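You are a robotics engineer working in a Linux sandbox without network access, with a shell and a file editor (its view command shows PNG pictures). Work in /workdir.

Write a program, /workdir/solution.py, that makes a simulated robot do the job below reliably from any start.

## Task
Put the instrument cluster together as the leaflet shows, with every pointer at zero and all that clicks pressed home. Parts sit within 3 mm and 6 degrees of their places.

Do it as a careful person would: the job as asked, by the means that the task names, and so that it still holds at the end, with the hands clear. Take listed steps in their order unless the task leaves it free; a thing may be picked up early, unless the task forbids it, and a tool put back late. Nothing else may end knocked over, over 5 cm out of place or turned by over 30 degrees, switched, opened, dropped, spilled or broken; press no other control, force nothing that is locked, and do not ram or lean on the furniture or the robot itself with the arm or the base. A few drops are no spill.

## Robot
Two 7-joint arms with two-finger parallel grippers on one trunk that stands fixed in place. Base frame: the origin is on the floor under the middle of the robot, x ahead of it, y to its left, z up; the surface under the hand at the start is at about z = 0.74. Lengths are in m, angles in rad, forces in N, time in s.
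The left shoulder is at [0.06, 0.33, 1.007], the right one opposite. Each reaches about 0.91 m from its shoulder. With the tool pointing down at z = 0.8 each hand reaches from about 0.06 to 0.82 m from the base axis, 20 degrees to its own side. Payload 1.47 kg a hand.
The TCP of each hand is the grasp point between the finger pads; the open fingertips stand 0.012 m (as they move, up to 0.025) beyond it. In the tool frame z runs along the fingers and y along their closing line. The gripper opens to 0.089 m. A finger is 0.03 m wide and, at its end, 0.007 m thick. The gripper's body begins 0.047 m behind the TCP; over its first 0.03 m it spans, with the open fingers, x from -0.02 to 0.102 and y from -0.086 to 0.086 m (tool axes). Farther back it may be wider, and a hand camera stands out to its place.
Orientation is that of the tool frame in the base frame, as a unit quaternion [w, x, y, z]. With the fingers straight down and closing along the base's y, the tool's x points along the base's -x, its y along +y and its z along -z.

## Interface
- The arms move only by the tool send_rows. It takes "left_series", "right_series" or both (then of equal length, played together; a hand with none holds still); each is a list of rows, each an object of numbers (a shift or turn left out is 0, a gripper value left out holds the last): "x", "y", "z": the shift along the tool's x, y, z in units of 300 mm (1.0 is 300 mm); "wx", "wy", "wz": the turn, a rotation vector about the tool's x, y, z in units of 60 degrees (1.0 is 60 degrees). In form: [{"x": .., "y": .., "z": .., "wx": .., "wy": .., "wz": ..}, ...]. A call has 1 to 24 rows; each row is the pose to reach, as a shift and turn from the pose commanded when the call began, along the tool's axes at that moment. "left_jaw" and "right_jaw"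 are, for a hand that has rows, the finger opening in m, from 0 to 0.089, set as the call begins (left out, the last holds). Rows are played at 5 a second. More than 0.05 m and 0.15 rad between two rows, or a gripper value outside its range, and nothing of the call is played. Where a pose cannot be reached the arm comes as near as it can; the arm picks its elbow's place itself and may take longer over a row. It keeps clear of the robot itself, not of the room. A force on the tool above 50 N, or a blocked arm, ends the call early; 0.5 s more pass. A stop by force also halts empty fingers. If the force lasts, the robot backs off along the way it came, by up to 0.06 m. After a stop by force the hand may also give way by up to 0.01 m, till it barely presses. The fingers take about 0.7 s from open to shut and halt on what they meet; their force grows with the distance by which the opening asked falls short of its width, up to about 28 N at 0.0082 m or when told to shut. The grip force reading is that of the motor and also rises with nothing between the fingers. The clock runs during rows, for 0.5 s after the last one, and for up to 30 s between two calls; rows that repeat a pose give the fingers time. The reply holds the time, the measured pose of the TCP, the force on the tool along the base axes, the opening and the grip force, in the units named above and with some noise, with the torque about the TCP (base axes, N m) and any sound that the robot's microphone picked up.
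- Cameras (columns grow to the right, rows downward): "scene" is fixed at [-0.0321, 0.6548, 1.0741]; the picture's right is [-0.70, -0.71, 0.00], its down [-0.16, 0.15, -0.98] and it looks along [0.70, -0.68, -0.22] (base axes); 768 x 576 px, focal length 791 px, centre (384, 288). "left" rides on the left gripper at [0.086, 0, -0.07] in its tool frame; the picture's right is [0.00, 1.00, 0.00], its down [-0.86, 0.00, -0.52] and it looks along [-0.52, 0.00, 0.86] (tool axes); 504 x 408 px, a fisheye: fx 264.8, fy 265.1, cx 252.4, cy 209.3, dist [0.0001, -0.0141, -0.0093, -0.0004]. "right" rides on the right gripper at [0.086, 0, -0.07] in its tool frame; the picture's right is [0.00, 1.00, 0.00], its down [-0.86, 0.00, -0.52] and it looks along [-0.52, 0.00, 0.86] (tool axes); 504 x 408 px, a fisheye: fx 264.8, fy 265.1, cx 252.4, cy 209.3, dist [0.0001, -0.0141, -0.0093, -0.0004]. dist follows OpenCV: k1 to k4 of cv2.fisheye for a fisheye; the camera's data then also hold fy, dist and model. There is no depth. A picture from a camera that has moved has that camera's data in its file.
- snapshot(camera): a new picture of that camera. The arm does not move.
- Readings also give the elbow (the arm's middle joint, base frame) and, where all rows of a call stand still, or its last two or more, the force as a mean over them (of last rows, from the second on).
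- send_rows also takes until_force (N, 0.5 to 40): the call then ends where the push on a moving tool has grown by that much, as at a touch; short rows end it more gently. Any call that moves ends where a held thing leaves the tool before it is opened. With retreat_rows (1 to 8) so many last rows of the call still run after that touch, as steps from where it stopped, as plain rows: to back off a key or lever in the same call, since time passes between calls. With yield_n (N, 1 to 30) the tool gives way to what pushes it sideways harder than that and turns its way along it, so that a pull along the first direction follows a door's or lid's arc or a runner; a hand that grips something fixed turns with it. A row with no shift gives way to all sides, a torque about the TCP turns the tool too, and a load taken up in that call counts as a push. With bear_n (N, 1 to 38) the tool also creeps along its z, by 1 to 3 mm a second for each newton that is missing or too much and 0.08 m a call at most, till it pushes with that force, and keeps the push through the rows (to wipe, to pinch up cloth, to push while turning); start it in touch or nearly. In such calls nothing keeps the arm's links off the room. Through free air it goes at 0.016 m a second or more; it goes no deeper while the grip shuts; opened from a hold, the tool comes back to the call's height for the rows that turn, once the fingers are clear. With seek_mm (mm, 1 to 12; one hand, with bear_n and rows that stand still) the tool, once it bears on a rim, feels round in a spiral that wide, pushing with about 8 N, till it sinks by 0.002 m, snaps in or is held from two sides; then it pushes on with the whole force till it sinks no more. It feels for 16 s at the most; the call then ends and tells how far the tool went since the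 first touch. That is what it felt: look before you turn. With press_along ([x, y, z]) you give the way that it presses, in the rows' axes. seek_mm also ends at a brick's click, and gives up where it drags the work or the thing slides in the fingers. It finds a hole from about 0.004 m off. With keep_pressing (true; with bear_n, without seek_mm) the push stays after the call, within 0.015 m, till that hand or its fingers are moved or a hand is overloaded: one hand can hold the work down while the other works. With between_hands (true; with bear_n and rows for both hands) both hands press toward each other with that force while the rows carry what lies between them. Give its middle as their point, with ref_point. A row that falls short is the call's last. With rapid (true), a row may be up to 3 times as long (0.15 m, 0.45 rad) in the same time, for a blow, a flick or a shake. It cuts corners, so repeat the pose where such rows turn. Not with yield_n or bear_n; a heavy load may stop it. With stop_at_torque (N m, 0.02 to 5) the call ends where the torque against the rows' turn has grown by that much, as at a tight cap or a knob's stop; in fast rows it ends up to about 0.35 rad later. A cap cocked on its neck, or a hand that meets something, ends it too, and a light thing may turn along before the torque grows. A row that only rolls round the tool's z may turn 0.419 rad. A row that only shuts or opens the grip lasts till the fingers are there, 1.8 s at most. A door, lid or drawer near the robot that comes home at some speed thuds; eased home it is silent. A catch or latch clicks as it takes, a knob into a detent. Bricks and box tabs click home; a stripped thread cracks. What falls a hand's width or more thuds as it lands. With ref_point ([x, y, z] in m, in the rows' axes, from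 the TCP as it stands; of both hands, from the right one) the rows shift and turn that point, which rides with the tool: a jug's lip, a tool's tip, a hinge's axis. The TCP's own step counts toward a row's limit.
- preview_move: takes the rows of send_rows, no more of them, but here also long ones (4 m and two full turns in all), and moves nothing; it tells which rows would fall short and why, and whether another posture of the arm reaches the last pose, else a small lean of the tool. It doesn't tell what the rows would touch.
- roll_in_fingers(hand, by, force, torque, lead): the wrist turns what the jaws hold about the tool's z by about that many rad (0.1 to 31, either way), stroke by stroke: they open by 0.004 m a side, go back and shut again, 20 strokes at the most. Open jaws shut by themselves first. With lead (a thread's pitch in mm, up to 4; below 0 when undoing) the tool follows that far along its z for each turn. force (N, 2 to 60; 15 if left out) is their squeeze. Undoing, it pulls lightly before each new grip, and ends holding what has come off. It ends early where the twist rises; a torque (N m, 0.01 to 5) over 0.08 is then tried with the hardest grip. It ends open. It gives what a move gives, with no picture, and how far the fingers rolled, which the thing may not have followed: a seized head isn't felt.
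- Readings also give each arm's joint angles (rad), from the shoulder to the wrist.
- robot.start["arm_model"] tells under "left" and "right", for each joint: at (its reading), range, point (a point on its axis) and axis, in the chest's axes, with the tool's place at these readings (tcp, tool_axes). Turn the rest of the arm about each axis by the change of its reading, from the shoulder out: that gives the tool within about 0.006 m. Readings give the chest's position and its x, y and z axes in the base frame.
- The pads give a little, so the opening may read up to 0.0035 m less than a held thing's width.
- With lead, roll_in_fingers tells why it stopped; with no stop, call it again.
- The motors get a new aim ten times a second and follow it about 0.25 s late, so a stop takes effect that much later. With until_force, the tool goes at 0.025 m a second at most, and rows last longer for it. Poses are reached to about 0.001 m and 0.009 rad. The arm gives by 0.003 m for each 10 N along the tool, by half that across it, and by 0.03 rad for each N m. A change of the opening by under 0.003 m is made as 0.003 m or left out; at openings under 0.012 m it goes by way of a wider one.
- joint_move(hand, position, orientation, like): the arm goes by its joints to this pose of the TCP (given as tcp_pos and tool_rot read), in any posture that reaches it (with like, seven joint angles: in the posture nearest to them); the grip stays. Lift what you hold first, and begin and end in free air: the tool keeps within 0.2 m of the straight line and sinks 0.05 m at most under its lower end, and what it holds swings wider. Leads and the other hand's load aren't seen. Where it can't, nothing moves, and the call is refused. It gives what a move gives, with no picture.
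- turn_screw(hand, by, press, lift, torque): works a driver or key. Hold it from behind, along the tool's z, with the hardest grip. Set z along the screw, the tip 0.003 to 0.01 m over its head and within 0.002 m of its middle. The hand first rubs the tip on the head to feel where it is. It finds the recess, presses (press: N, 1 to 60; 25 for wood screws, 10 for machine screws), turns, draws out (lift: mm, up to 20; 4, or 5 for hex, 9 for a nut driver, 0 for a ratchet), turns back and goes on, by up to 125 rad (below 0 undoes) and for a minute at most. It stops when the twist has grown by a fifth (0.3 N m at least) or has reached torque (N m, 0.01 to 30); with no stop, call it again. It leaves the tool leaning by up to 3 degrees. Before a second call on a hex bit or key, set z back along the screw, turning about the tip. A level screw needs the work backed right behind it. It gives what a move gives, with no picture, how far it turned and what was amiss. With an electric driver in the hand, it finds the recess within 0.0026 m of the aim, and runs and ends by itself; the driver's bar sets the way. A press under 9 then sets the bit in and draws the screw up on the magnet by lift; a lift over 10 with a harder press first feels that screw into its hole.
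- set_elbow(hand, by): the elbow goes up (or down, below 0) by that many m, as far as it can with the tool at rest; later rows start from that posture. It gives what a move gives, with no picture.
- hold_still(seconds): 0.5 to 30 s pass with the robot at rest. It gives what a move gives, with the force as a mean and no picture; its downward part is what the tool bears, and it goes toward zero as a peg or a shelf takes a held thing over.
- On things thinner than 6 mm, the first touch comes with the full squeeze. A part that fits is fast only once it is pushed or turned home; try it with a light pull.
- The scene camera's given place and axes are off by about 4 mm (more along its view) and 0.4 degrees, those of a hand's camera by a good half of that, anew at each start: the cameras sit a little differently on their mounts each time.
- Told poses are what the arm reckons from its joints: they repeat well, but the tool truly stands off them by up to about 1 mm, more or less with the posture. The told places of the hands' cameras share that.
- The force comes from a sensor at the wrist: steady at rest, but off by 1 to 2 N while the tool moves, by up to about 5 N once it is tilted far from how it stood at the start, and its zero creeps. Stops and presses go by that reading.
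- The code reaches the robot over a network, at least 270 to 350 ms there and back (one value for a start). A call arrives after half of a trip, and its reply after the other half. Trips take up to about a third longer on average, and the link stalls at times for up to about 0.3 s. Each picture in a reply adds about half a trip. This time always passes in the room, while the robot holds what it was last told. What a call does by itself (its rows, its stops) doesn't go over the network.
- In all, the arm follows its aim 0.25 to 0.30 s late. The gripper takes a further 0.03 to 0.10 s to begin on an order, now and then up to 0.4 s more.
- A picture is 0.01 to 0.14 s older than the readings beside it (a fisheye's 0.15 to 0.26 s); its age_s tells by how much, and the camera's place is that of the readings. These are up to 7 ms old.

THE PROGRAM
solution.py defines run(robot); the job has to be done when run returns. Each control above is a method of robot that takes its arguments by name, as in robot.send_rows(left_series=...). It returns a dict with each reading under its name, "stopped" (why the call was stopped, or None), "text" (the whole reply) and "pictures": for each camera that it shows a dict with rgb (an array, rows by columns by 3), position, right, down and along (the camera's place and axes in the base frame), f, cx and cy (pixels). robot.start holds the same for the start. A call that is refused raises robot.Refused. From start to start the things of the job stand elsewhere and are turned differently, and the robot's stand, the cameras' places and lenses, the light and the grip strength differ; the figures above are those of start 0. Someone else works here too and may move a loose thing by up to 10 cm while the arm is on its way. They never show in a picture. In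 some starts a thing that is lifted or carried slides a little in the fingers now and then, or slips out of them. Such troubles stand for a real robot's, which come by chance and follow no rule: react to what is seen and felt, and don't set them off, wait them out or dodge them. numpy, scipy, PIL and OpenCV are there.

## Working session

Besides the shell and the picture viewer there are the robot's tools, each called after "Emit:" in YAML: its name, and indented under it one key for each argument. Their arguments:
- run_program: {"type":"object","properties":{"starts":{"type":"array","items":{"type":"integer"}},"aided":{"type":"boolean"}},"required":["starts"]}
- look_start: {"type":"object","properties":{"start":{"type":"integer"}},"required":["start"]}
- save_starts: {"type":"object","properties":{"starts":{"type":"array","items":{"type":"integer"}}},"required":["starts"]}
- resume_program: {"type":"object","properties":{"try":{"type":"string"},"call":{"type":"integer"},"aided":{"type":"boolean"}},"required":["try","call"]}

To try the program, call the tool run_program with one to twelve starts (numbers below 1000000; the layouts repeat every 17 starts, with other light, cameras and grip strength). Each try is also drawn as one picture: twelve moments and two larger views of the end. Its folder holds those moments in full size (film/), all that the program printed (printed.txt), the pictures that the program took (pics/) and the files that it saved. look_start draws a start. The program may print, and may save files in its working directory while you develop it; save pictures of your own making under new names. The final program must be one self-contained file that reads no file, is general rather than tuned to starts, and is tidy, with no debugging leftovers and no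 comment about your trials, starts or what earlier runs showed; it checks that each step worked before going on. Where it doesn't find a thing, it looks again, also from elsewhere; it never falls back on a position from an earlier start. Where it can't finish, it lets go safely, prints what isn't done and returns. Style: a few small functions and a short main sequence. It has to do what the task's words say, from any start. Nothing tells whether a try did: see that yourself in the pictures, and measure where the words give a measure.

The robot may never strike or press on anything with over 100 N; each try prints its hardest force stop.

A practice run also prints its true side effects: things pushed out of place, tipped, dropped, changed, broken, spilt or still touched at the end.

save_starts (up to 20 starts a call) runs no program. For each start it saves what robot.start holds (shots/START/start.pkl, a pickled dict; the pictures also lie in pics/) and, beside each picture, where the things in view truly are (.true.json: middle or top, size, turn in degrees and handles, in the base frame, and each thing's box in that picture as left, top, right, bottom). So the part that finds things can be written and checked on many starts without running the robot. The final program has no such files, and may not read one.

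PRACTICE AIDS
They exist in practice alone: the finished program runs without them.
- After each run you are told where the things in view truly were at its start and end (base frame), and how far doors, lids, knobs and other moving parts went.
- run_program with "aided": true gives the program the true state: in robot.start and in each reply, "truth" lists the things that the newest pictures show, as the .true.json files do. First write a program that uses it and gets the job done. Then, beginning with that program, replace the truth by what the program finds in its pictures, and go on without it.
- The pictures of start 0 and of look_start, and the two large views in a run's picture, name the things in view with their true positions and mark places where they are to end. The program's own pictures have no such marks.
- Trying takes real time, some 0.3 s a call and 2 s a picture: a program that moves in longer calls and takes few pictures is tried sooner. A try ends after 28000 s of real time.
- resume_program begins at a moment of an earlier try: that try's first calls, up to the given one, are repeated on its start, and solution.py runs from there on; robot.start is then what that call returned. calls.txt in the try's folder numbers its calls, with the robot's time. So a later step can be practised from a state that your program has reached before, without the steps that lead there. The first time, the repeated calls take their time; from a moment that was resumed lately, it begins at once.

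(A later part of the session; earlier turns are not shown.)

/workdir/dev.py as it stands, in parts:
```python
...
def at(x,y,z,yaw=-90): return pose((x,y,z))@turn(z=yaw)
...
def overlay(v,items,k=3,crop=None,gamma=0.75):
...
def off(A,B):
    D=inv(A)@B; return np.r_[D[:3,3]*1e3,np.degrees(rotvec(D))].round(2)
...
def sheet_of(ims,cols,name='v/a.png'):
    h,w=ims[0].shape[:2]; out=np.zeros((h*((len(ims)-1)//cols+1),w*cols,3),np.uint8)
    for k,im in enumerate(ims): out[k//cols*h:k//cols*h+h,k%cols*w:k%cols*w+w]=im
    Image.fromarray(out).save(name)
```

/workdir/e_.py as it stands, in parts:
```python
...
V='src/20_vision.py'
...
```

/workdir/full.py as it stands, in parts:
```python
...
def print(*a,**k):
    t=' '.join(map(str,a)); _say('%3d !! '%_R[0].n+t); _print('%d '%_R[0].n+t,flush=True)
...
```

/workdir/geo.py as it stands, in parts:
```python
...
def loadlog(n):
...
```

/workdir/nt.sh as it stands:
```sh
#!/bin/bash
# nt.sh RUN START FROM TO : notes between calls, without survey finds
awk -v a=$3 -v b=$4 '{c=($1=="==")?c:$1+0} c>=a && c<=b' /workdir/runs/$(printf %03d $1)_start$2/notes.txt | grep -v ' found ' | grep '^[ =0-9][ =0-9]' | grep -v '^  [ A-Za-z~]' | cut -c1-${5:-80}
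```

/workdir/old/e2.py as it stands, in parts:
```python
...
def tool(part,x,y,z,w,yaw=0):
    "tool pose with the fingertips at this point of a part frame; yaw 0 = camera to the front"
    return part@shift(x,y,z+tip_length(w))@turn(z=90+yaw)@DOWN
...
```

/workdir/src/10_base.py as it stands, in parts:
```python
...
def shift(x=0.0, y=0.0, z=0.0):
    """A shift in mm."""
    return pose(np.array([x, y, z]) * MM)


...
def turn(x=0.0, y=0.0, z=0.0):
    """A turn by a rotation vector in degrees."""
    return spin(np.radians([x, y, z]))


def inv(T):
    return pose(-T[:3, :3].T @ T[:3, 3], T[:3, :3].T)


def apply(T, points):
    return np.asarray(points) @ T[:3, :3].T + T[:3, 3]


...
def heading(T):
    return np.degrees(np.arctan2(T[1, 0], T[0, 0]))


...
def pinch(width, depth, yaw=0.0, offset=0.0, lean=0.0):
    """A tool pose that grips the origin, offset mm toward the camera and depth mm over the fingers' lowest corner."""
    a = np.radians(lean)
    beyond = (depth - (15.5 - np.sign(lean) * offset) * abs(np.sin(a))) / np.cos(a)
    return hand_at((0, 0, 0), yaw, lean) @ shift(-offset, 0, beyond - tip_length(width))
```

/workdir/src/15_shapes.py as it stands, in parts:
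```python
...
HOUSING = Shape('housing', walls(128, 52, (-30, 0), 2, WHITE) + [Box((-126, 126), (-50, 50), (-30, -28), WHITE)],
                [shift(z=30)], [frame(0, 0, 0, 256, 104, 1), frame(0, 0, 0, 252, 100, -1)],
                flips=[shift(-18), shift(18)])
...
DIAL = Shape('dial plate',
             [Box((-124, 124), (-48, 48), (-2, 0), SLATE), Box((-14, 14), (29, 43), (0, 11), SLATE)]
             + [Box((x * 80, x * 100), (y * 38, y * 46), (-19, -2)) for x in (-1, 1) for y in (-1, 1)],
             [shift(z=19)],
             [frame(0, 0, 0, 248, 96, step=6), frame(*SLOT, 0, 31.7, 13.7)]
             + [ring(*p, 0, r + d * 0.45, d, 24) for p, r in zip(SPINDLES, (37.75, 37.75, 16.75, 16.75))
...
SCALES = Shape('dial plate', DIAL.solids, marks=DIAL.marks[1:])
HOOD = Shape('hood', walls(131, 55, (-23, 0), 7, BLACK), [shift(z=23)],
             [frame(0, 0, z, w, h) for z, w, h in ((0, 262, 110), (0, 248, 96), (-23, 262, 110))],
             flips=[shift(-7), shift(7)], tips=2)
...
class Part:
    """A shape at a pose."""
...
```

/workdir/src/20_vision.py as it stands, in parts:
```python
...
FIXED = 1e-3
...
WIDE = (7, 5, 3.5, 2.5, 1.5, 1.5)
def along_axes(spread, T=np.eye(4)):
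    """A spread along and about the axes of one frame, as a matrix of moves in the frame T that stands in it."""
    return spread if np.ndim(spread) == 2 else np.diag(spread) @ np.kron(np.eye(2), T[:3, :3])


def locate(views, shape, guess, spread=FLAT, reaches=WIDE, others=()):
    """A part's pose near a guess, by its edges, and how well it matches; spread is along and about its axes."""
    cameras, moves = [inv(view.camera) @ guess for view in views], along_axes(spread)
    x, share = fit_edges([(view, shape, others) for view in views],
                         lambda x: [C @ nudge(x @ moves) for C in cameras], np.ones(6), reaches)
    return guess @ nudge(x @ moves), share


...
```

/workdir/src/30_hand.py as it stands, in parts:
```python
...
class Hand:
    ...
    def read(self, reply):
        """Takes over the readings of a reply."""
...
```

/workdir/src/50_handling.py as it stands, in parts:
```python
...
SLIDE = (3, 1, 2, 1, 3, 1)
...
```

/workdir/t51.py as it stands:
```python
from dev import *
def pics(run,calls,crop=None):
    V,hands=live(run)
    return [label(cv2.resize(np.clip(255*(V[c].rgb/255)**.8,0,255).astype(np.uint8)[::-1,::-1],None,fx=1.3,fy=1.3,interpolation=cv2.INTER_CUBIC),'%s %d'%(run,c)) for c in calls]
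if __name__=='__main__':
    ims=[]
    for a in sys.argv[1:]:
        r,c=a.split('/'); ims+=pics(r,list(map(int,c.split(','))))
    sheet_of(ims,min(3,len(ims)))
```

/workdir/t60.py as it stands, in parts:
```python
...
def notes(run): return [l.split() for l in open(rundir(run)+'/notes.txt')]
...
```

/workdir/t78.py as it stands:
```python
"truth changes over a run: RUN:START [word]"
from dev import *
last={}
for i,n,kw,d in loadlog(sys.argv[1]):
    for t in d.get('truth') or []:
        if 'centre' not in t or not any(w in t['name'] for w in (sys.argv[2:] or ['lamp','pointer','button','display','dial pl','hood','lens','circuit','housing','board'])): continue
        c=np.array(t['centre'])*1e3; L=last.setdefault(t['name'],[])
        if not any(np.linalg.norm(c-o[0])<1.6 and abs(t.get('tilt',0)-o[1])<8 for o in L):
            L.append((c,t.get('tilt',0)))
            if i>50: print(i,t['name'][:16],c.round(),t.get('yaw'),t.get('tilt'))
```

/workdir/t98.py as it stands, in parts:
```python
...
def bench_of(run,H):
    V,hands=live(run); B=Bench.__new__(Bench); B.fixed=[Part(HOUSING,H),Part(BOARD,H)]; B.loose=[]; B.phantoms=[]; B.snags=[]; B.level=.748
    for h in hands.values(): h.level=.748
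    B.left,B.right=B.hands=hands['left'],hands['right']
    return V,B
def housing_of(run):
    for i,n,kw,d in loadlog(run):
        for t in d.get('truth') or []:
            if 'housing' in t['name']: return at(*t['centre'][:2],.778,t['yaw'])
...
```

View /workdir/v/a.png

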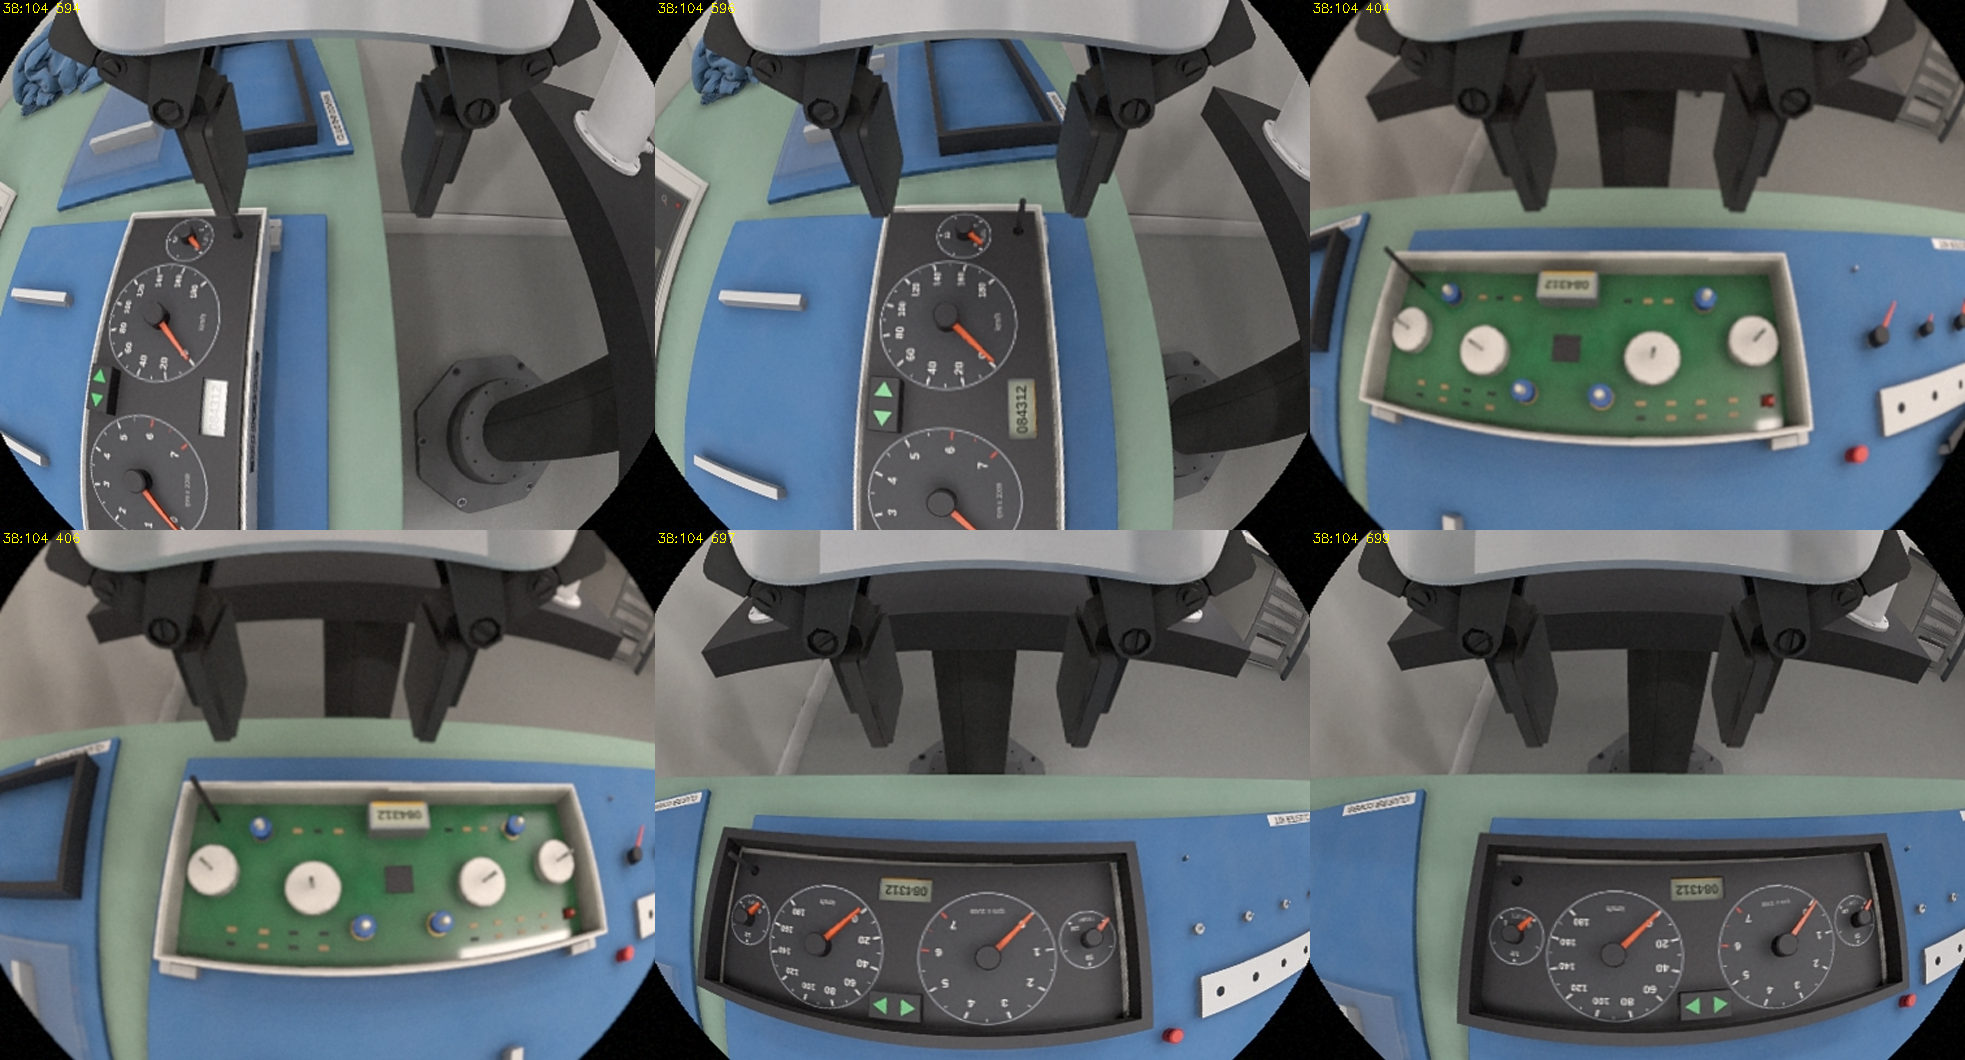

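```bash
cd /workdir; export OMP_NUM_THREADS=1; cat > t110.py <<'E'
from t98 import *
import sys
def truth_at(run,call,word):
    last=None
    for i,n,kw,d in loadlog(run):
        if i>call: break
        for t in d.get('truth') or []:
            if word in t['name']: last=t
    return last
for d in sorted(glob.glob('runs/038_*'))+sorted(glob.glob('runs/034_*')):
    run='%d:%s'%(int(d[5:8]),d.split('start')[1]); L=open(d+'/notes.txt').read().split('\n')
    H=housing_of(run); V,B=bench_of(run,H); inh=False
    for l in L:
        if l.startswith('=='): inh=l.startswith('== hood')
        if inh and 'remeasure housing' in l:
            c=int(l.split()[0]); W=[V[c-2],V[c]]
            t=truth_at(run,c,'housing'); H=at(*t['centre'][:2],.778,t['yaw'])
            t=truth_at(run,c,'dial plate'); Dl=at(*t['centre'][:2],.7767,t['yaw'])
            A,sa=locate(W,HOUSING,H,(2,2,1,FIXED,FIXED,1),WIDE,[Part(DIAL,Dl)])
            S,ss=locate(W,SCALES,Dl,(2,2,1,FIXED,FIXED,1),WIDE,[])
            print(run,c,'hous',off(H,A)[[0,1,2,5]],round(sa,2),'dial',off(Dl,S)[[0,1,2,5]],round(ss,2),'dial in hous',off(H,Dl)[[0,1,5]], 'yaw',round(heading(W[0].tool)))
E
python3 t110.py
```

```text
38:104 596 hous [ 0.92 -0.36 -0.35  0.31] 0.96 dial [ 1.56  0.34 -1.13  0.46] 0.84 dial in hous [-1.  0.  0.] yaw 90
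38:104 651 hous [ 0.79 -0.37  0.2   0.4 ] 0.96 dial [ 1.54  0.35 -0.33  0.45] 0.76 dial in hous [-1.  0.  0.] yaw 90
38:35 622 hous [-0.22 -0.29 -0.39 -0.11] 0.9 dial [ 0.23 -0.09 -0.38 -0.21] 0.67 dial in hous [0. 0. 0.] yaw -90
38:72 584 hous [-0.26 -0.16  0.44  0.03] 0.95 dial [ 0.12  0.46 -0.    0.16] 0.77 dial in hous [ 1. -1.  0.] yaw 90
38:80 638 hous [-0.19  0.52 -0.68  0.11] 0.95 dial [-0.86  0.2  -0.64  0.19] 0.7 dial in hous [1. 1. 0.] yaw -90
38:81 577 hous [-0.67 -0.81 -0.07  0.23] 0.92 dial [-0.62  0.02 -0.65  0.36] 0.77 dial in hous [1. 0. 0.] yaw 90
38:83 575 hous [ 0.06 -0.76 -0.6  -0.08] 0.75 dial [-0.72 -0.31 -1.26  0.39] 0.53 dial in hous [0. 0. 0.] yaw -90
38:84 628 hous [-0.87 -1.06 -0.32 -0.26] 0.82 dial [-1.02 -0.48 -0.96  0.13] 0.52 dial in hous [0. 0. 0.] yaw -90
38:84 822 hous [ 0.16 -0.03 -0.1  -0.22] 0.85 dial [ 0.48 -0.19 -0.67 -0.52] 0.5 dial in hous [0. 0. 0.] yaw 89
38:84 875 hous [-0.83 -0.5  -0.47 -0.13] 0.8 dial [-0.84 -0.7  -1.18  0.35] 0.51 dial in hous [0. 0. 0.] yaw -90
38:88 634 hous [ 0.32 -0.16 -0.05 -0.12] 0.91 dial [ 0.94  0.01 -0.2  -0.24] 0.69 dial in hous [0. 0. 0.] yaw 90
38:89 583 hous [-0.82 -0.35  0.45  0.04] 0.95 dial [-0.06 -0.46  0.16  0.08] 0.76 dial in hous [0. 1. 0.] yaw 90
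38:90 599 hous [ 0.27  1.55 -0.18  0.02] 0.93 dial [ 0.1   1.38 -0.34  0.07] 0.76 dial in hous [0. 1. 0.] yaw -90
38:92 622 hous [-0.02  0.26  0.64 -0.12] 0.94 dial [0.19 0.72 0.1  0.07] 0.78 dial in hous [1. 0. 0.] yaw 90
38:99 842 hous [-0.42 -0.02 -0.08 -0.12] 0.92 dial [ 0.66 -0.2  -0.42 -0.02] 0.65 dial in hous [-1.  1.  0.] yaw 90
34:103 639 hous [0.21 0.71 0.38 0.1 ] 0.71 dial [0.34 0.99 0.41 0.37] 0.47 dial in hous [0. 0. 0.] yaw 90
34:38 600 hous [ 0.19 -0.87 -0.53  0.01] 0.88 dial [ 0.68  0.02 -0.6  -0.04] 0.66 dial in hous [ 0. -1.  0.] yaw 90
34:63 606 hous [-0.59  1.    0.47  0.04] 0.7 dial [-0.6   1.59  0.77  0.09] 0.46 dial in hous [1. 0. 0.] yaw 90
34:64 649 hous [-1.17  0.14  0.55  0.1 ] 0.71 dial [-0.85  0.07 -0.   -0.29] 0.47 dial in hous [1. 1. 0.] yaw 90
34:66 632 hous [ 0.75 -0.35 -0.39 -0.06] 0.96 dial [ 0.99 -0.39 -0.31 -0.09] 0.66 dial in hous [0. 1. 0.] yaw 90
34:67 585 hous [ 0.14  0.01  0.98 -0.04] 0.98 dial [-0.42  0.37  0.31 -0.15] 0.81 dial in hous [1. 0. 0.] yaw 90
34:74 599 hous [-0.54  0.2  -0.32 -0.18] 0.88 dial [-0.99  0.18 -0.3  -0.15] 0.7 dial in hous [0. 1. 0.] yaw -90
34:77 628 hous [-0.8   0.52  0.64 -0.11] 0.96 dial [ 0.09  0.09 -0.13 -0.1 ] 0.78 dial in hous [0. 1. 0.] yaw 90
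34:82 768 hous [ 1.05 -0.93 -1.97 -0.28] 0.89 dial [ 1.11 -0.02 -1.93 -0.3 ] 0.73 dial in hous [0. 0. 0.] yaw 90
34:85 660 hous [-1.63 -0.34  0.04  0.11] 0.94 dial [-1.05  0.44 -0.25  0.32] 0.56 dial in hous [0. 0. 0.] yaw 90
34:93 599 hous [ 1.13 -0.43  0.21  0.05] 0.89 dial [-0.39 -0.59 -0.56  0.1 ] 0.61 dial in hous [1. 1. 0.] yaw -90
```

```bash
cd /workdir; export OMP_NUM_THREADS=1; cat > t111.py <<'E'
from t98 import *
run='38:104'; H=housing_of(run); V,B=bench_of(run,H)
for c in (406,596,651):
  W=[V[c-2],V[c]]
  oth=[Part(DIAL,H@shift(z=-1.3))] if c>500 else []
  for x in (-5,-4,-3,-2,0,2,3,4):
    A,sa=locate(W,HOUSING,H@shift(x),(2,2,1,FIXED,FIXED,1),WIDE,oth)
    S,ss=locate(W,SCALES,H@shift(x,0,-1.3),(2,2,1,FIXED,FIXED,1),WIDE,[])
    print(c,x,off(H,A)[[0,1,2,5]],round(sa,2),off(H,S)[[0,1,2,5]],round(ss,2))
W=[V[594],V[596]]
sheet_of([overlay(v,[(HOUSING,H@shift(-4))],k=3)[300:900,100:900] for v in W],2)
E
python3 t111.py; grep -n "remeasure\|calibrated" runs/038_start104/notes.txt | head -30
```

```text
406 -5 [-1.2  -0.7  -1.03  0.21] 0.74 [-5.47  0.42 -1.12 -0.65] 0.15
406 -4 [-1.19 -0.71 -1.05  0.21] 0.74 [-2.44  0.19 -1.19 -0.06] 0.16
406 -3 [-1.18 -0.71 -1.07  0.22] 0.75 [-2.41  0.21 -1.18 -0.07] 0.16
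406 -2 [-1.19 -0.71 -1.05  0.21] 0.75 [-1.79  1.12  0.23  0.3 ] 0.15
406 0 [-1.18 -0.71 -1.05  0.21] 0.75 [ 0.28  0.97 -0.13  0.31] 0.15
406 2 [-1.18 -0.71 -1.06  0.21] 0.75 [ 1.28  0.14 -1.46  0.54] 0.15
406 3 [-1.17 -0.71 -1.07  0.21] 0.75 [ 1.27  0.15 -1.44  0.55] 0.15
406 4 [-1.15 -0.71 -1.09  0.22] 0.75 [ 1.89 -0.42 -2.48  0.79] 0.15
596 -5 [-2.74 -0.37 -0.36  0.3 ] 0.87 [ 0.55  0.34 -2.4   0.46] 0.84
596 -4 [-2.74 -0.37 -0.36  0.3 ] 0.87 [ 0.55  0.34 -2.42  0.46] 0.84
596 -3 [-2.73 -0.37 -0.36  0.3 ] 0.87 [ 0.56  0.34 -2.42  0.46] 0.84
596 -2 [-2.72 -0.37 -0.37  0.3 ] 0.87 [ 0.56  0.34 -2.42  0.46] 0.84
596 0 [ 0.93 -0.36 -0.36  0.31] 0.96 [ 0.57  0.34 -2.45  0.46] 0.83
596 2 [ 0.94 -0.36 -0.36  0.31] 0.96 [ 0.58  0.35 -2.46  0.45] 0.83
596 3 [ 0.94 -0.36 -0.36  0.31] 0.96 [ 0.58  0.35 -2.45  0.46] 0.82
596 4 [ 0.95 -0.36 -0.36  0.31] 0.96 [ 0.58  0.35 -2.47  0.46] 0.83
651 -5 [-3.16 -0.4   0.21  0.39] 0.88 [ 0.52  0.35 -1.6   0.45] 0.76
651 -4 [-3.15 -0.4   0.21  0.39] 0.88 [ 0.53  0.35 -1.61  0.45] 0.76
651 -3 [-3.14 -0.4   0.2   0.39] 0.88 [ 0.53  0.35 -1.62  0.45] 0.76
651 -2 [-3.13 -0.4   0.2   0.39] 0.88 [ 0.54  0.35 -1.63  0.45] 0.76
651 0 [ 0.79 -0.37  0.2   0.4 ] 0.96 [ 0.55  0.35 -1.64  0.45] 0.76
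651 2 [ 0.8  -0.37  0.19  0.4 ] 0.96 [ 0.56  0.35 -1.65  0.45] 0.77
651 3 [ 0.81 -0.37  0.19  0.4 ] 0.97 [ 0.57  0.36 -1.67  0.45] 0.77
651 4 [ 0.82 -0.37  0.19  0.4 ] 0.96 [ 0.57  0.36 -1.67  0.45] 0.77
6: 11 calibrated left 0.82 -0.7 -1.4 2.3 0.1 -0.1 -0.2
9: 20 calibrated right 0.97 -0.9 0.2 -2 0.1 0 0.1
31: 58 remeasure housing 0.77 -0.5 -1.2 -0.2 0 0 0
50:126 remeasure circuit board 0.95 -0.4 0.8 -0.2 0 0 -0.1
72:197 remeasure circuit board 0.91 1.1 0 0.3 0 0 -0.3
92:266 remeasure circuit board 0.95 -0.1 -0.9 -0.2 0 0 0.2
106:316 remeasure circuit board 0.86 -0.6 1.9 0.4 0 0 0.2
132:387 remeasure circuit board 0.86 0 -1.4 -0.2 0 0 0
138:406 remeasure housing 0.74 -2.3 -0.1 0.2 0 0 0
156:454 remeasure dial plate 0.54 0 0.1 0.4 0 0 -0.1
171:490 remeasure dial plate 0.51 0.7 -0.2 0.8 0 0 -0.1
187:527 remeasure dial plate 0.55 -0.1 0.5 -1.2 0 0 0
204:567 remeasure dial plate 0.46 0.3 0.3 1.3 0 0 -0.1
214:596 remeasure housing 0.87 -1.6 0.2 0.6 0 0 0
226:651 remeasure housing 0.87 -0.4 0 0.6 0 0 0.1
```

```bash
cd /workdir; export OMP_NUM_THREADS=1; ./nt.sh 38 84 620 700 | cut -c1-150; ./nt.sh 38 84 815 960 | cut -c1-150; grep -h "in hand hood" runs/03[348]_*/notes.txt | awk '{print $5}' | sort | uniq -c | awk '{printf "%s:%s ",$2,$1}'
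```

```text
628 remeasure housing 0.83 -0.4 -0.7 0.2 0 0 -0.2
628 plan right 1.25 397.2 -454.5 782.6 -72 179.7
634 inspect hood 0.90 445.5 -438.3 769 -72.1 0.1
634 plan right 1.25 396.5 -454.1 782.7 107.9 179.9
638 still hood 0.67 0.8 0.6 0.6 0 0 -0.1
645 in hand hood 0.69 0 -0.2 2.5 -1.4 1.2 0.2
648 in hand hood 0.69 -0.2 1.1 -4.3 2.5 0 0
650 in hand hood 0.61 -0.1 -0.4 0.8 -0.6 0.1 -0.1
654 on  2.58 -0.7 0.4 -2.6 0.1 0.1 0.1
654 over  2.58 0.7 0.3 2.5 -0.1 0.1 -0.1
655 in hand hood 0.59 0.2 -0.5 -1.3 -0.6 -0.3 0.2
659 on  4.22 -0.2 0 -4.1 0 -0.1 0.1
659 over  4.12 0.1 0 4.1 0 -0.1 -0.1
660 in hand hood 0.64 0 -0.1 0 -0.5 0 0
663 on  6.71 -0.5 -0.1 -4.1 0 -0.2 -0.2
664 on  4.11 -0.5 0.1 -4 -0.1 -0.1 -0.2
664 over  4.01 -0.1 0.1 4.1 0.1 -0.1 0.2
665 in hand hood 0.69 0 0.1 -0.5 -0.2 -0.2 0
669 on  4.06 -0.3 0.4 -4.1 -0.2 -0.2 0.2
669 over  4.06 0 0.1 4.2 0.2 -0.2 -0.2
670 in hand hood 0.69 -0.2 0.1 0.2 -0.1 0.1 -0.2
674 on  3.97 -0.9 0.8 -4 0 0 0
674 over  3.97 0.4 0.1 4 0 0 0
675 in hand hood 0.62 -0.1 0.4 -1.4 0.6 0 -0.1
677 on  8.31 -1.2 1.3 -6.9 0.6 -0.1 -0.1
678 on  6.91 -0.9 1.2 -5.5 0.2 0 -0.1
679 on  5.51 -0.9 1.3 -5.5 0.2 0 -0.1
679 over  5.51 0 0.5 5.3 -0.2 0 0.1
680 in hand hood 0.63 0.1 -0.3 0.5 -0.1 -0.1 0.1
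684 on  5.53 -1.1 1 -4.8 0.3 0.1 0
685 on  4.83 -1 1 -4.8 0.3 0.1 0
685 over  4.83 0.3 0 4.6 -0.3 0.1 0
686 in hand hood 0.56 -0.5 0.2 0.5 -0.3 0.3 -0.5
690 on  5.94 -0.8 0.2 -6.6 0.1 0 0
690 over  6.64 -0.2 -0.6 6.6 -0.1 0 0
691 in hand hood 0.62 0.2 0 -1.6 -0.1 -0.3 0.2
695 on  7.43 -1.2 0.6 -7.2 -0.2 -0.4 -0.1
695 over  7.23 -0.3 0.6 7.4 0.2 -0.4 0.1
696 in hand hood 0.67 0.2 -0.2 1.4 -0.1 -0.3 0.1
700 on  8.13 -0.2 0.2 -9.1 -0.1 0.1 0
700 over  9.13 -1.3 -0.2 9.2 0.1 0.1 0
822 remeasure housing 0.86 1.1 -0.2 0.2 0 0 0
822 plan right 1.25 397.3 -454.6 783.3 107.8 179.9
828 inspect hood 0.90 445.8 -438.4 769.2 -72.3 0.1
828 plan right 1.25 396.7 -454 782.9 107.7 179.9
832 still hood 0.69 0.5 0.4 0.5 0 0 -0.1
837  ERR 0.00 0 0 0 0 180 0
837 !! hood: the hood slipped
== hood (call 839, cpu 282)
867 plan right 1.25 396.5 -453.9 782.3 -72.3 179.7
875 remeasure housing 0.80 -1.1 -0.3 -0.3 0 0 0.1
875 plan right 1.25 396.5 -453.9 782.3 -72.3 179.7
881 inspect hood 0.87 445.6 -438.4 769.4 -72.3 0.1
881 plan right 1.25 396.6 -454.1 783.2 107.7 179.9
885 still hood 0.72 0.6 0.2 0.2 0 0 0
892 in hand hood 0.99 0.2 -0.3 0.9 -0.6 -0.1 0.2
895 in hand hood 0.82 0 0.1 -0.4 0.3 0 0
897 in hand hood 0.88 0 0 0.2 -0.1 0 0
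900 over  1.24 1.1 0.5 1.3 0 0 -0.1
908 lies hood 0.95 0.2 -0.2 -1.3 0.1 -0.2 0
== lens (call 908, cpu 311)
916 remeasure hood 1.00 0.7 0.8 0.9 0 0 -0.1
924 remeasure hood 1.00 -0.5 -1 -1.3 0 0 0.1
930 inspect lens 0.56 622.2 -366 765.7 -89.9 0
936 top  1.34 524.4 -249.6 775.3 -44.9 160
944 carry -0.7 -0.02 622.3 -365.8 766.3 -91.4 0
945 carry -0.9 2.11 622.3 -365.8 766 -91.6 0
946 carry -1.1 4.55 622.2 -366.1 765.9 -91.8 0
947 carry -1.0 3.76 622.4 -366.3 780.3 -91.8 0
948 carry -1.0 4.00 622.3 -365.5 821.5 -92.1 0
949 carry -1.0 4.28 597.5 -317.8 821.6 -91.8 0
950 carry -1.0 4.79 573.7 -269.3 821.2 -91.6 0
951 carry -0.8 4.47 549.2 -221.8 821.4 -91.3 0
952 carry -1.1 4.82 524.6 -174.3 821.5 -91.1 0
953 carry -1.0 4.97 500.4 -125.6 821.8 -90.9 0
954 carry -0.9 5.30 476 -77.8 821.7 -90.6 0
955 carry -0.8 5.52 452.1 -30.1 821.5 -90.4 0
956 carry -0.9 5.21 452 -29.7 814.7 -90.4 0
957 carry -0.9 4.17 451.3 -29.5 811.3 -90.4 0
958 lens down 0.00 0.1 0 4.1 0 0 0
== catches of the lens (call 959, cpu 313)
0.36:1 0.38:1 0.39:1 0.40:1 0.43:1 0.46:1 0.47:1 0.48:1 0.52:1 0.54:2 0.55:2 0.56:2 0.57:2 0.59:3 0.61:3 0.62:3 0.63:3 0.64:2 0.65:2 0.67:1 0.68:2 0.69:5 0.73:1 0.81:1 0.82:4 0.84:2 0.85:5 0.86:3 0.87:6 0.88:7 0.89:6 0.90:4 0.91:7 0.92:10 0.93:8 0.94:4 0.95:3 0.96:7 0.97:18 0.98:6 0.99:23 1.00:7 
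```

```bash
cd /workdir; export OMP_NUM_THREADS=1; python3 t51.py 38:84/645,648,650,892,895,897; python3 t78.py 38:84 hood | head -24; grep -h "in hand" runs/03[348]_*/notes.txt | grep -v "hood\|lamp\|pointer\|display\|button" | awk '{print $4,$6}' | sort | uniq -c | awk '{printf "%s %s:%s  ",$2,$3,$1}'
```

```text
643 black cluster ho [ 446. -438.  780.] 108.0 0
644 black cluster ho [ 446. -439.  846.] 108.0 2
646 black cluster ho [452. -28. 845.] 90.0 3
647 black cluster ho [451. -29. 831.] 90.0 3
649 black cluster ho [452. -29. 795.] 90.0 1
651 black cluster ho [452. -29. 792.] 89.0 1
652 black cluster ho [452. -30. 789.] 90.0 1
653 black cluster ho [453. -29. 785.] 90.0 0
656 black cluster ho [453. -29. 787.] 90.0 1
661 black cluster ho [452. -28. 789.] 90.0 1
681 black cluster ho [451. -27. 790.] 90.0 0
689 black cluster ho [451. -29. 788.] 89.0 2
693 black cluster ho [452. -27. 787.] 90.0 1
697 black cluster ho [451. -26. 792.] 90.0 0
702 black cluster ho [449. -30. 794.] 89.0 1
704 black cluster ho [451. -29. 790.] 90.0 0
726 black cluster ho [449. -28. 791.] 89.0 0
727 black cluster ho [450. -28. 789.] 89.0 0
731 black cluster ho [452. -27. 793.] 89.0 1
736 black cluster ho [454. -30. 792.] 89.0 0
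737 black cluster ho [454. -28. 789.] 90.0 1
742 black cluster ho [451. -31. 790.] 90.0 1
744 black cluster ho [452. -30. 786.] 90.0 0
760 black cluster ho [450. -30. 789.] 90.0 1
circuit 0.70:3  circuit 0.71:2  circuit 0.72:1  circuit 0.73:8  circuit 0.74:13  circuit 0.75:10  circuit 0.76:13  circuit 0.77:11  circuit 0.78:13  circuit 0.79:15  circuit 0.80:11  circuit 0.81:12  circuit 0.82:16  circuit 0.83:12  circuit 0.84:12  circuit 0.85:8  circuit 0.86:4  circuit 0.87:5  circuit 0.88:10  circuit 0.89:7  circuit 0.90:4  circuit 0.91:3  circuit 0.92:6  circuit 0.93:6  circuit 0.94:5  circuit 0.97:3  dial 0.47:1  dial 0.49:1  dial 0.51:1  dial 0.53:2  dial 0.54:1  dial 0.55:1  dial 0.56:2  dial 0.57:1  dial 0.58:2  dial 0.59:1  dial 0.61:3  dial 0.62:1  dial 0.63:1  dial 0.65:1  dial 0.66:2  dial 0.67:1  dial 0.68:1  dial 0.69:1  dial 0.73:1  dial 0.74:2  dial 0.75:2  dial 0.76:1  dial 0.77:4  dial 0.78:2  dial 0.79:4  dial 0.80:1  dial 0.81:2  dial 0.82:5  dial 0.83:4  dial 0.84:6  dial 0.85:9  dial 0.86:4  dial 0.87:7  dial 0.88:4  dial 0.89:6  dial 0.90:3  dial 0.91:6  dial 0.92:1  dial 0.93:1  dial 0.94:4  dial 0.95:2  dial 0.97:1  
```

View /workdir/v/a.png

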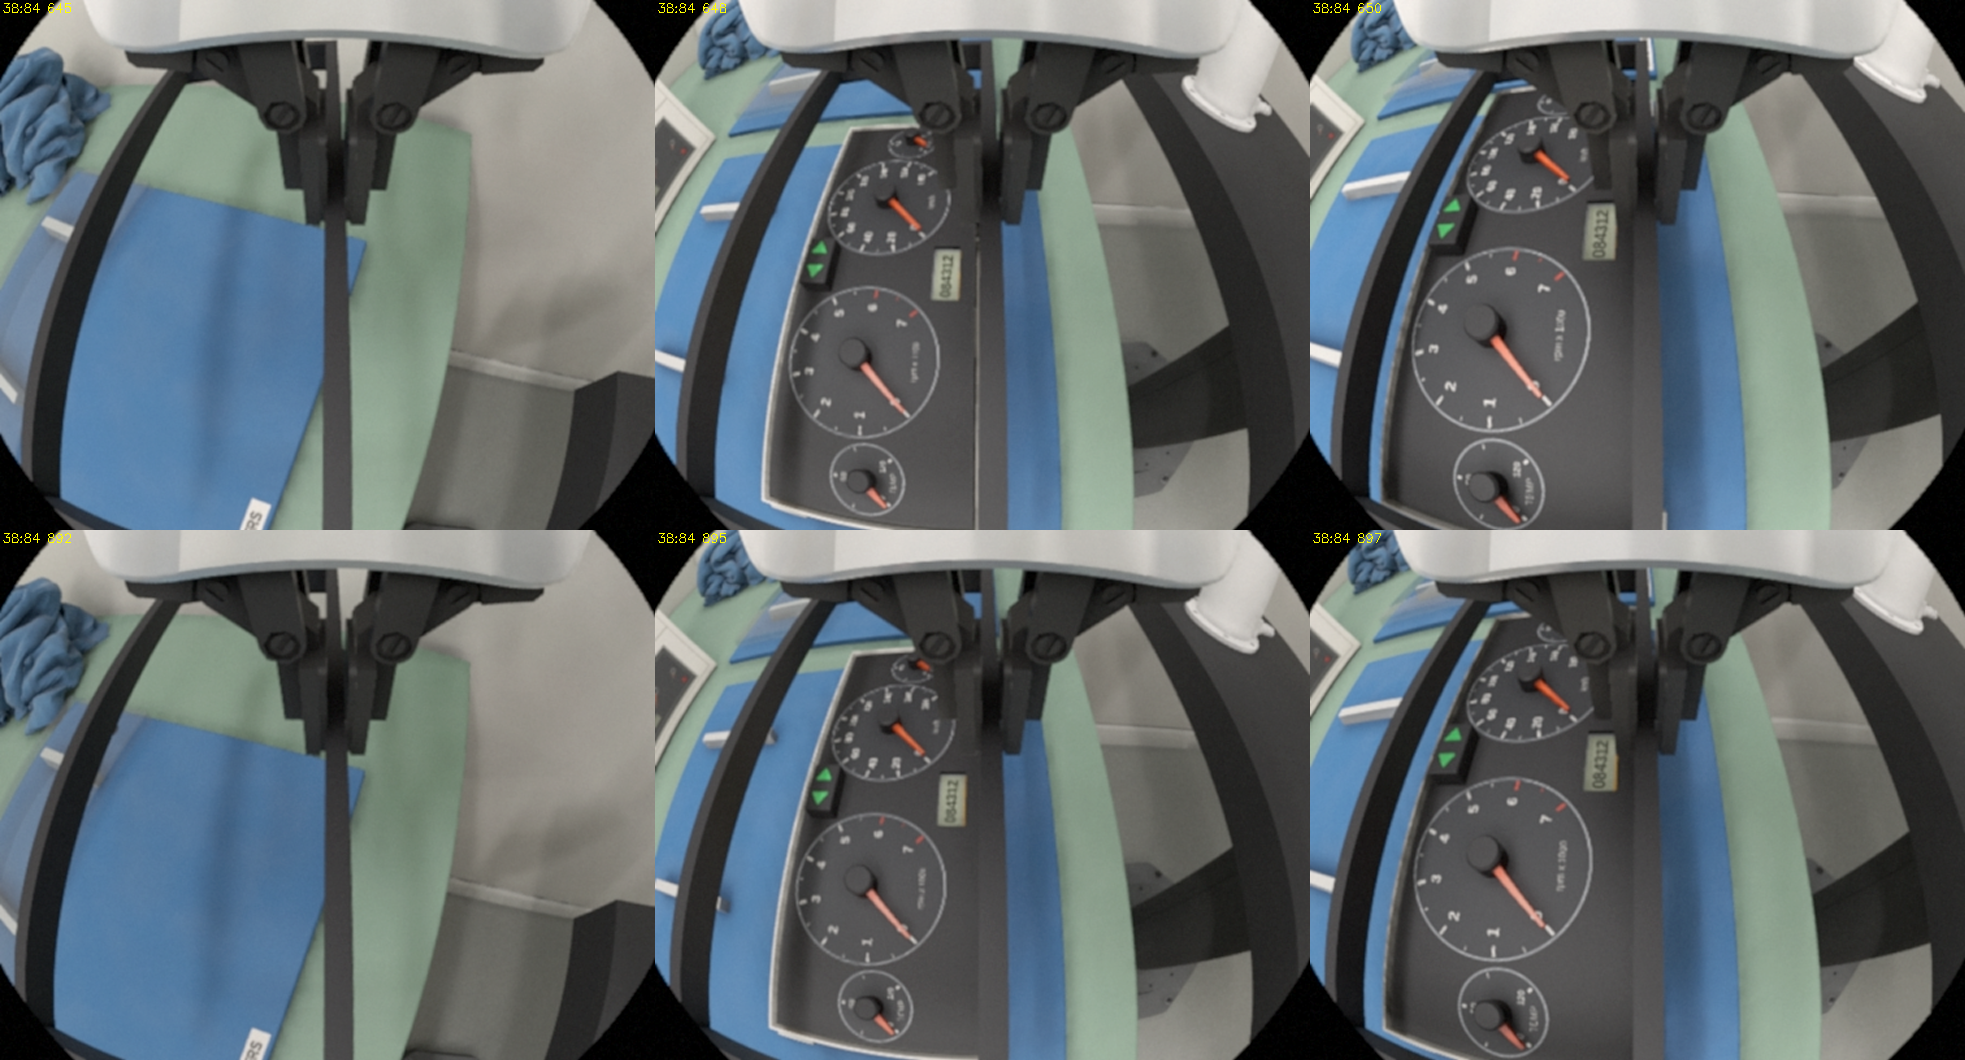

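```bash
cd /workdir; export OMP_NUM_THREADS=1; cat > t112.py <<'E'
from t98 import *
def truth_at(run,call,word):
    last=None
    for i,n,kw,d in loadlog(run):
        if i>call: break
        for t in d.get('truth') or []:
            if word in t['name']: last=t
    return last
run='38:84'; H=housing_of(run); V,B=bench_of(run,H)
for c in (645,648,650,655,660,892,897):
    v=V[c]; t=truth_at(run,c,'hood')
    G=min((shift(0,-51.5,-6)@pinch(7,6,y) for y in (0,180)),key=lambda G:-(v.tool@inv(G))[0,1])
    T0=v.tool@inv(G); print(c,'truth',t['centre'],t['yaw'],t.get('tilt'),'nominal',(apply(T0,HOOD.middle)*1e3).round(1))
    fits=[]
    for x,z,a in product((-4,0,4),(-3,0,3,6),(-4,0,4)):
        g=v.tool@shift(x,0,z)@turn(y=a)@inv(G)
        T,s=locate([v],HOOD,g,along_axes(SLIDE,inv(G))); fits.append((round(s,2),tuple(off(np.eye(4),inv(v.tool)@T@G).round(0)),tuple((apply(T,HOOD.middle)*1e3).round(1)),(x,z,a)))
    seen=set()
    for f in sorted(fits,reverse=True):
        if f[1] not in seen and len(seen)<4: seen.add(f[1]); print('   ',f[0],np.array(f[1]),np.array(f[2]),f[3])
E
python3 t112.py
```

```text
645 truth [0.446, -0.439, 0.846] 108.0 2 nominal [ 445.9 -438.4  849.5]
    0.99 [4. 1. 4. 1. 1. 0.] [ 444.6 -434.3  844.4] (4, 3, 0)
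    0.99 [3. 1. 4. 1. 1. 0.] [ 444.8 -435.   844.3] (4, 3, -4)
    0.99 [-0.  1.  4.  1.  1.  0.] [ 445.8 -438.1  844.3] (0, 3, 0)
    0.99 [-0.  0.  4.  1.  1.  0.] [ 445.8 -438.2  844.2] (0, 6, 0)
648 truth [0.451, -0.029, 0.831] 90.0 3 nominal [451.1 -29.4 834.1]
    0.83 [4. 0. 4. 1. 1. 0.] [451.1 -25.3 828.9] (4, 6, 0)
    0.83 [3. 1. 4. 1. 1. 0.] [451.1 -26.4 829.1] (4, 6, -4)
    0.83 [-4.  1.  4.  1.  1.  0.] [451.  -33.2 829.2] (-4, 3, 0)
    0.83 [-5.  1.  4.  1.  1.  0.] [451.  -34.3 829.1] (-4, 6, -4)
650 truth [0.452, -0.029, 0.795] 90.0 1 nominal [452.1 -29.3 797.8]
    0.93 [4. 0. 5. 1. 1. 0.] [452.4 -25.2 792.5] (4, 6, 0)
    0.93 [3. 0. 4. 1. 1. 0.] [452.1 -25.9 792.9] (4, 3, -4)
    0.93 [-0.  0.  5.  1.  1.  0.] [452.3 -29.2 792.5] (0, 6, 0)
    0.93 [-0.  0.  4.  1.  1.  0.] [452.1 -29.1 793. ] (0, 3, 0)
655 truth [0.453, -0.029, 0.785] 90.0 0 nominal [452.1 -29.7 786.7]
    0.93 [ 5.  0.  4. -0.  1. -0.] [452.4 -24.6 782.8] (4, 3, 4)
    0.93 [ 1.  0.  4. -0.  1. -0.] [452.4 -28.6 782.9] (0, 3, 4)
    0.92 [-0.  0.  4. -0.  1.  0.] [452.3 -29.5 782.9] (0, 3, 0)
    0.92 [-0. -0.  4. -1.  1. -0.] [452.4 -29.6 782.7] (0, 6, 0)
660 truth [0.452, -0.029, 0.785] 90.0 0 nominal [452.  -29.  786.4]
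    0.92 [ 5. -0.  4. -1.  1.  0.] [452.2 -23.9 783.1] (4, 3, 4)
    0.92 [ 4. -0.  4. -1.  1.  0.] [452.2 -24.9 783.2] (4, 3, 0)
    0.92 [ 1. -0.  4. -1.  1.  0.] [452.2 -27.9 783.2] (0, 3, 4)
    0.92 [-0. -0.  4. -1.  1.  0.] [452.2 -28.9 783.2] (0, 3, 0)
892 truth [0.446, -0.44, 0.851] 108.0 0 nominal [ 445.7 -439.8  849.8]
    0.99 [ 5. -0.  1. -1. -0.  0.] [ 444.3 -434.8  849.1] (4, 3, 4)
    0.99 [ 0. -0.  1. -1. -0.  0.] [ 445.8 -439.8  849.3] (0, 0, 0)
    0.99 [-4. -0.  1. -1. -0.  0.] [ 447.  -443.6  849.3] (-4, 0, 0)
    0.98 [ 4. -0.  1. -1. -0.  0.] [ 444.6 -436.   849.4] (4, 0, 0)
897 truth [0.452, -0.029, 0.8] 90.0 0 nominal [451.8 -28.8 798.9]
    0.92 [ 5. -0.  1. -0. -0.  0.] [452.  -23.6 798.3] (4, 3, 4)
    0.92 [ 3.  0.  0. -0. -0.  0.] [451.8 -25.5 798.7] (4, -3, -4)
    0.92 [ 1. -0.  1. -0. -0.  0.] [451.9 -27.6 798.3] (0, 3, 4)
    0.92 [-3. -0.  1. -0. -0.  0.] [451.9 -31.6 798.3] (-4, 3, 4)
```

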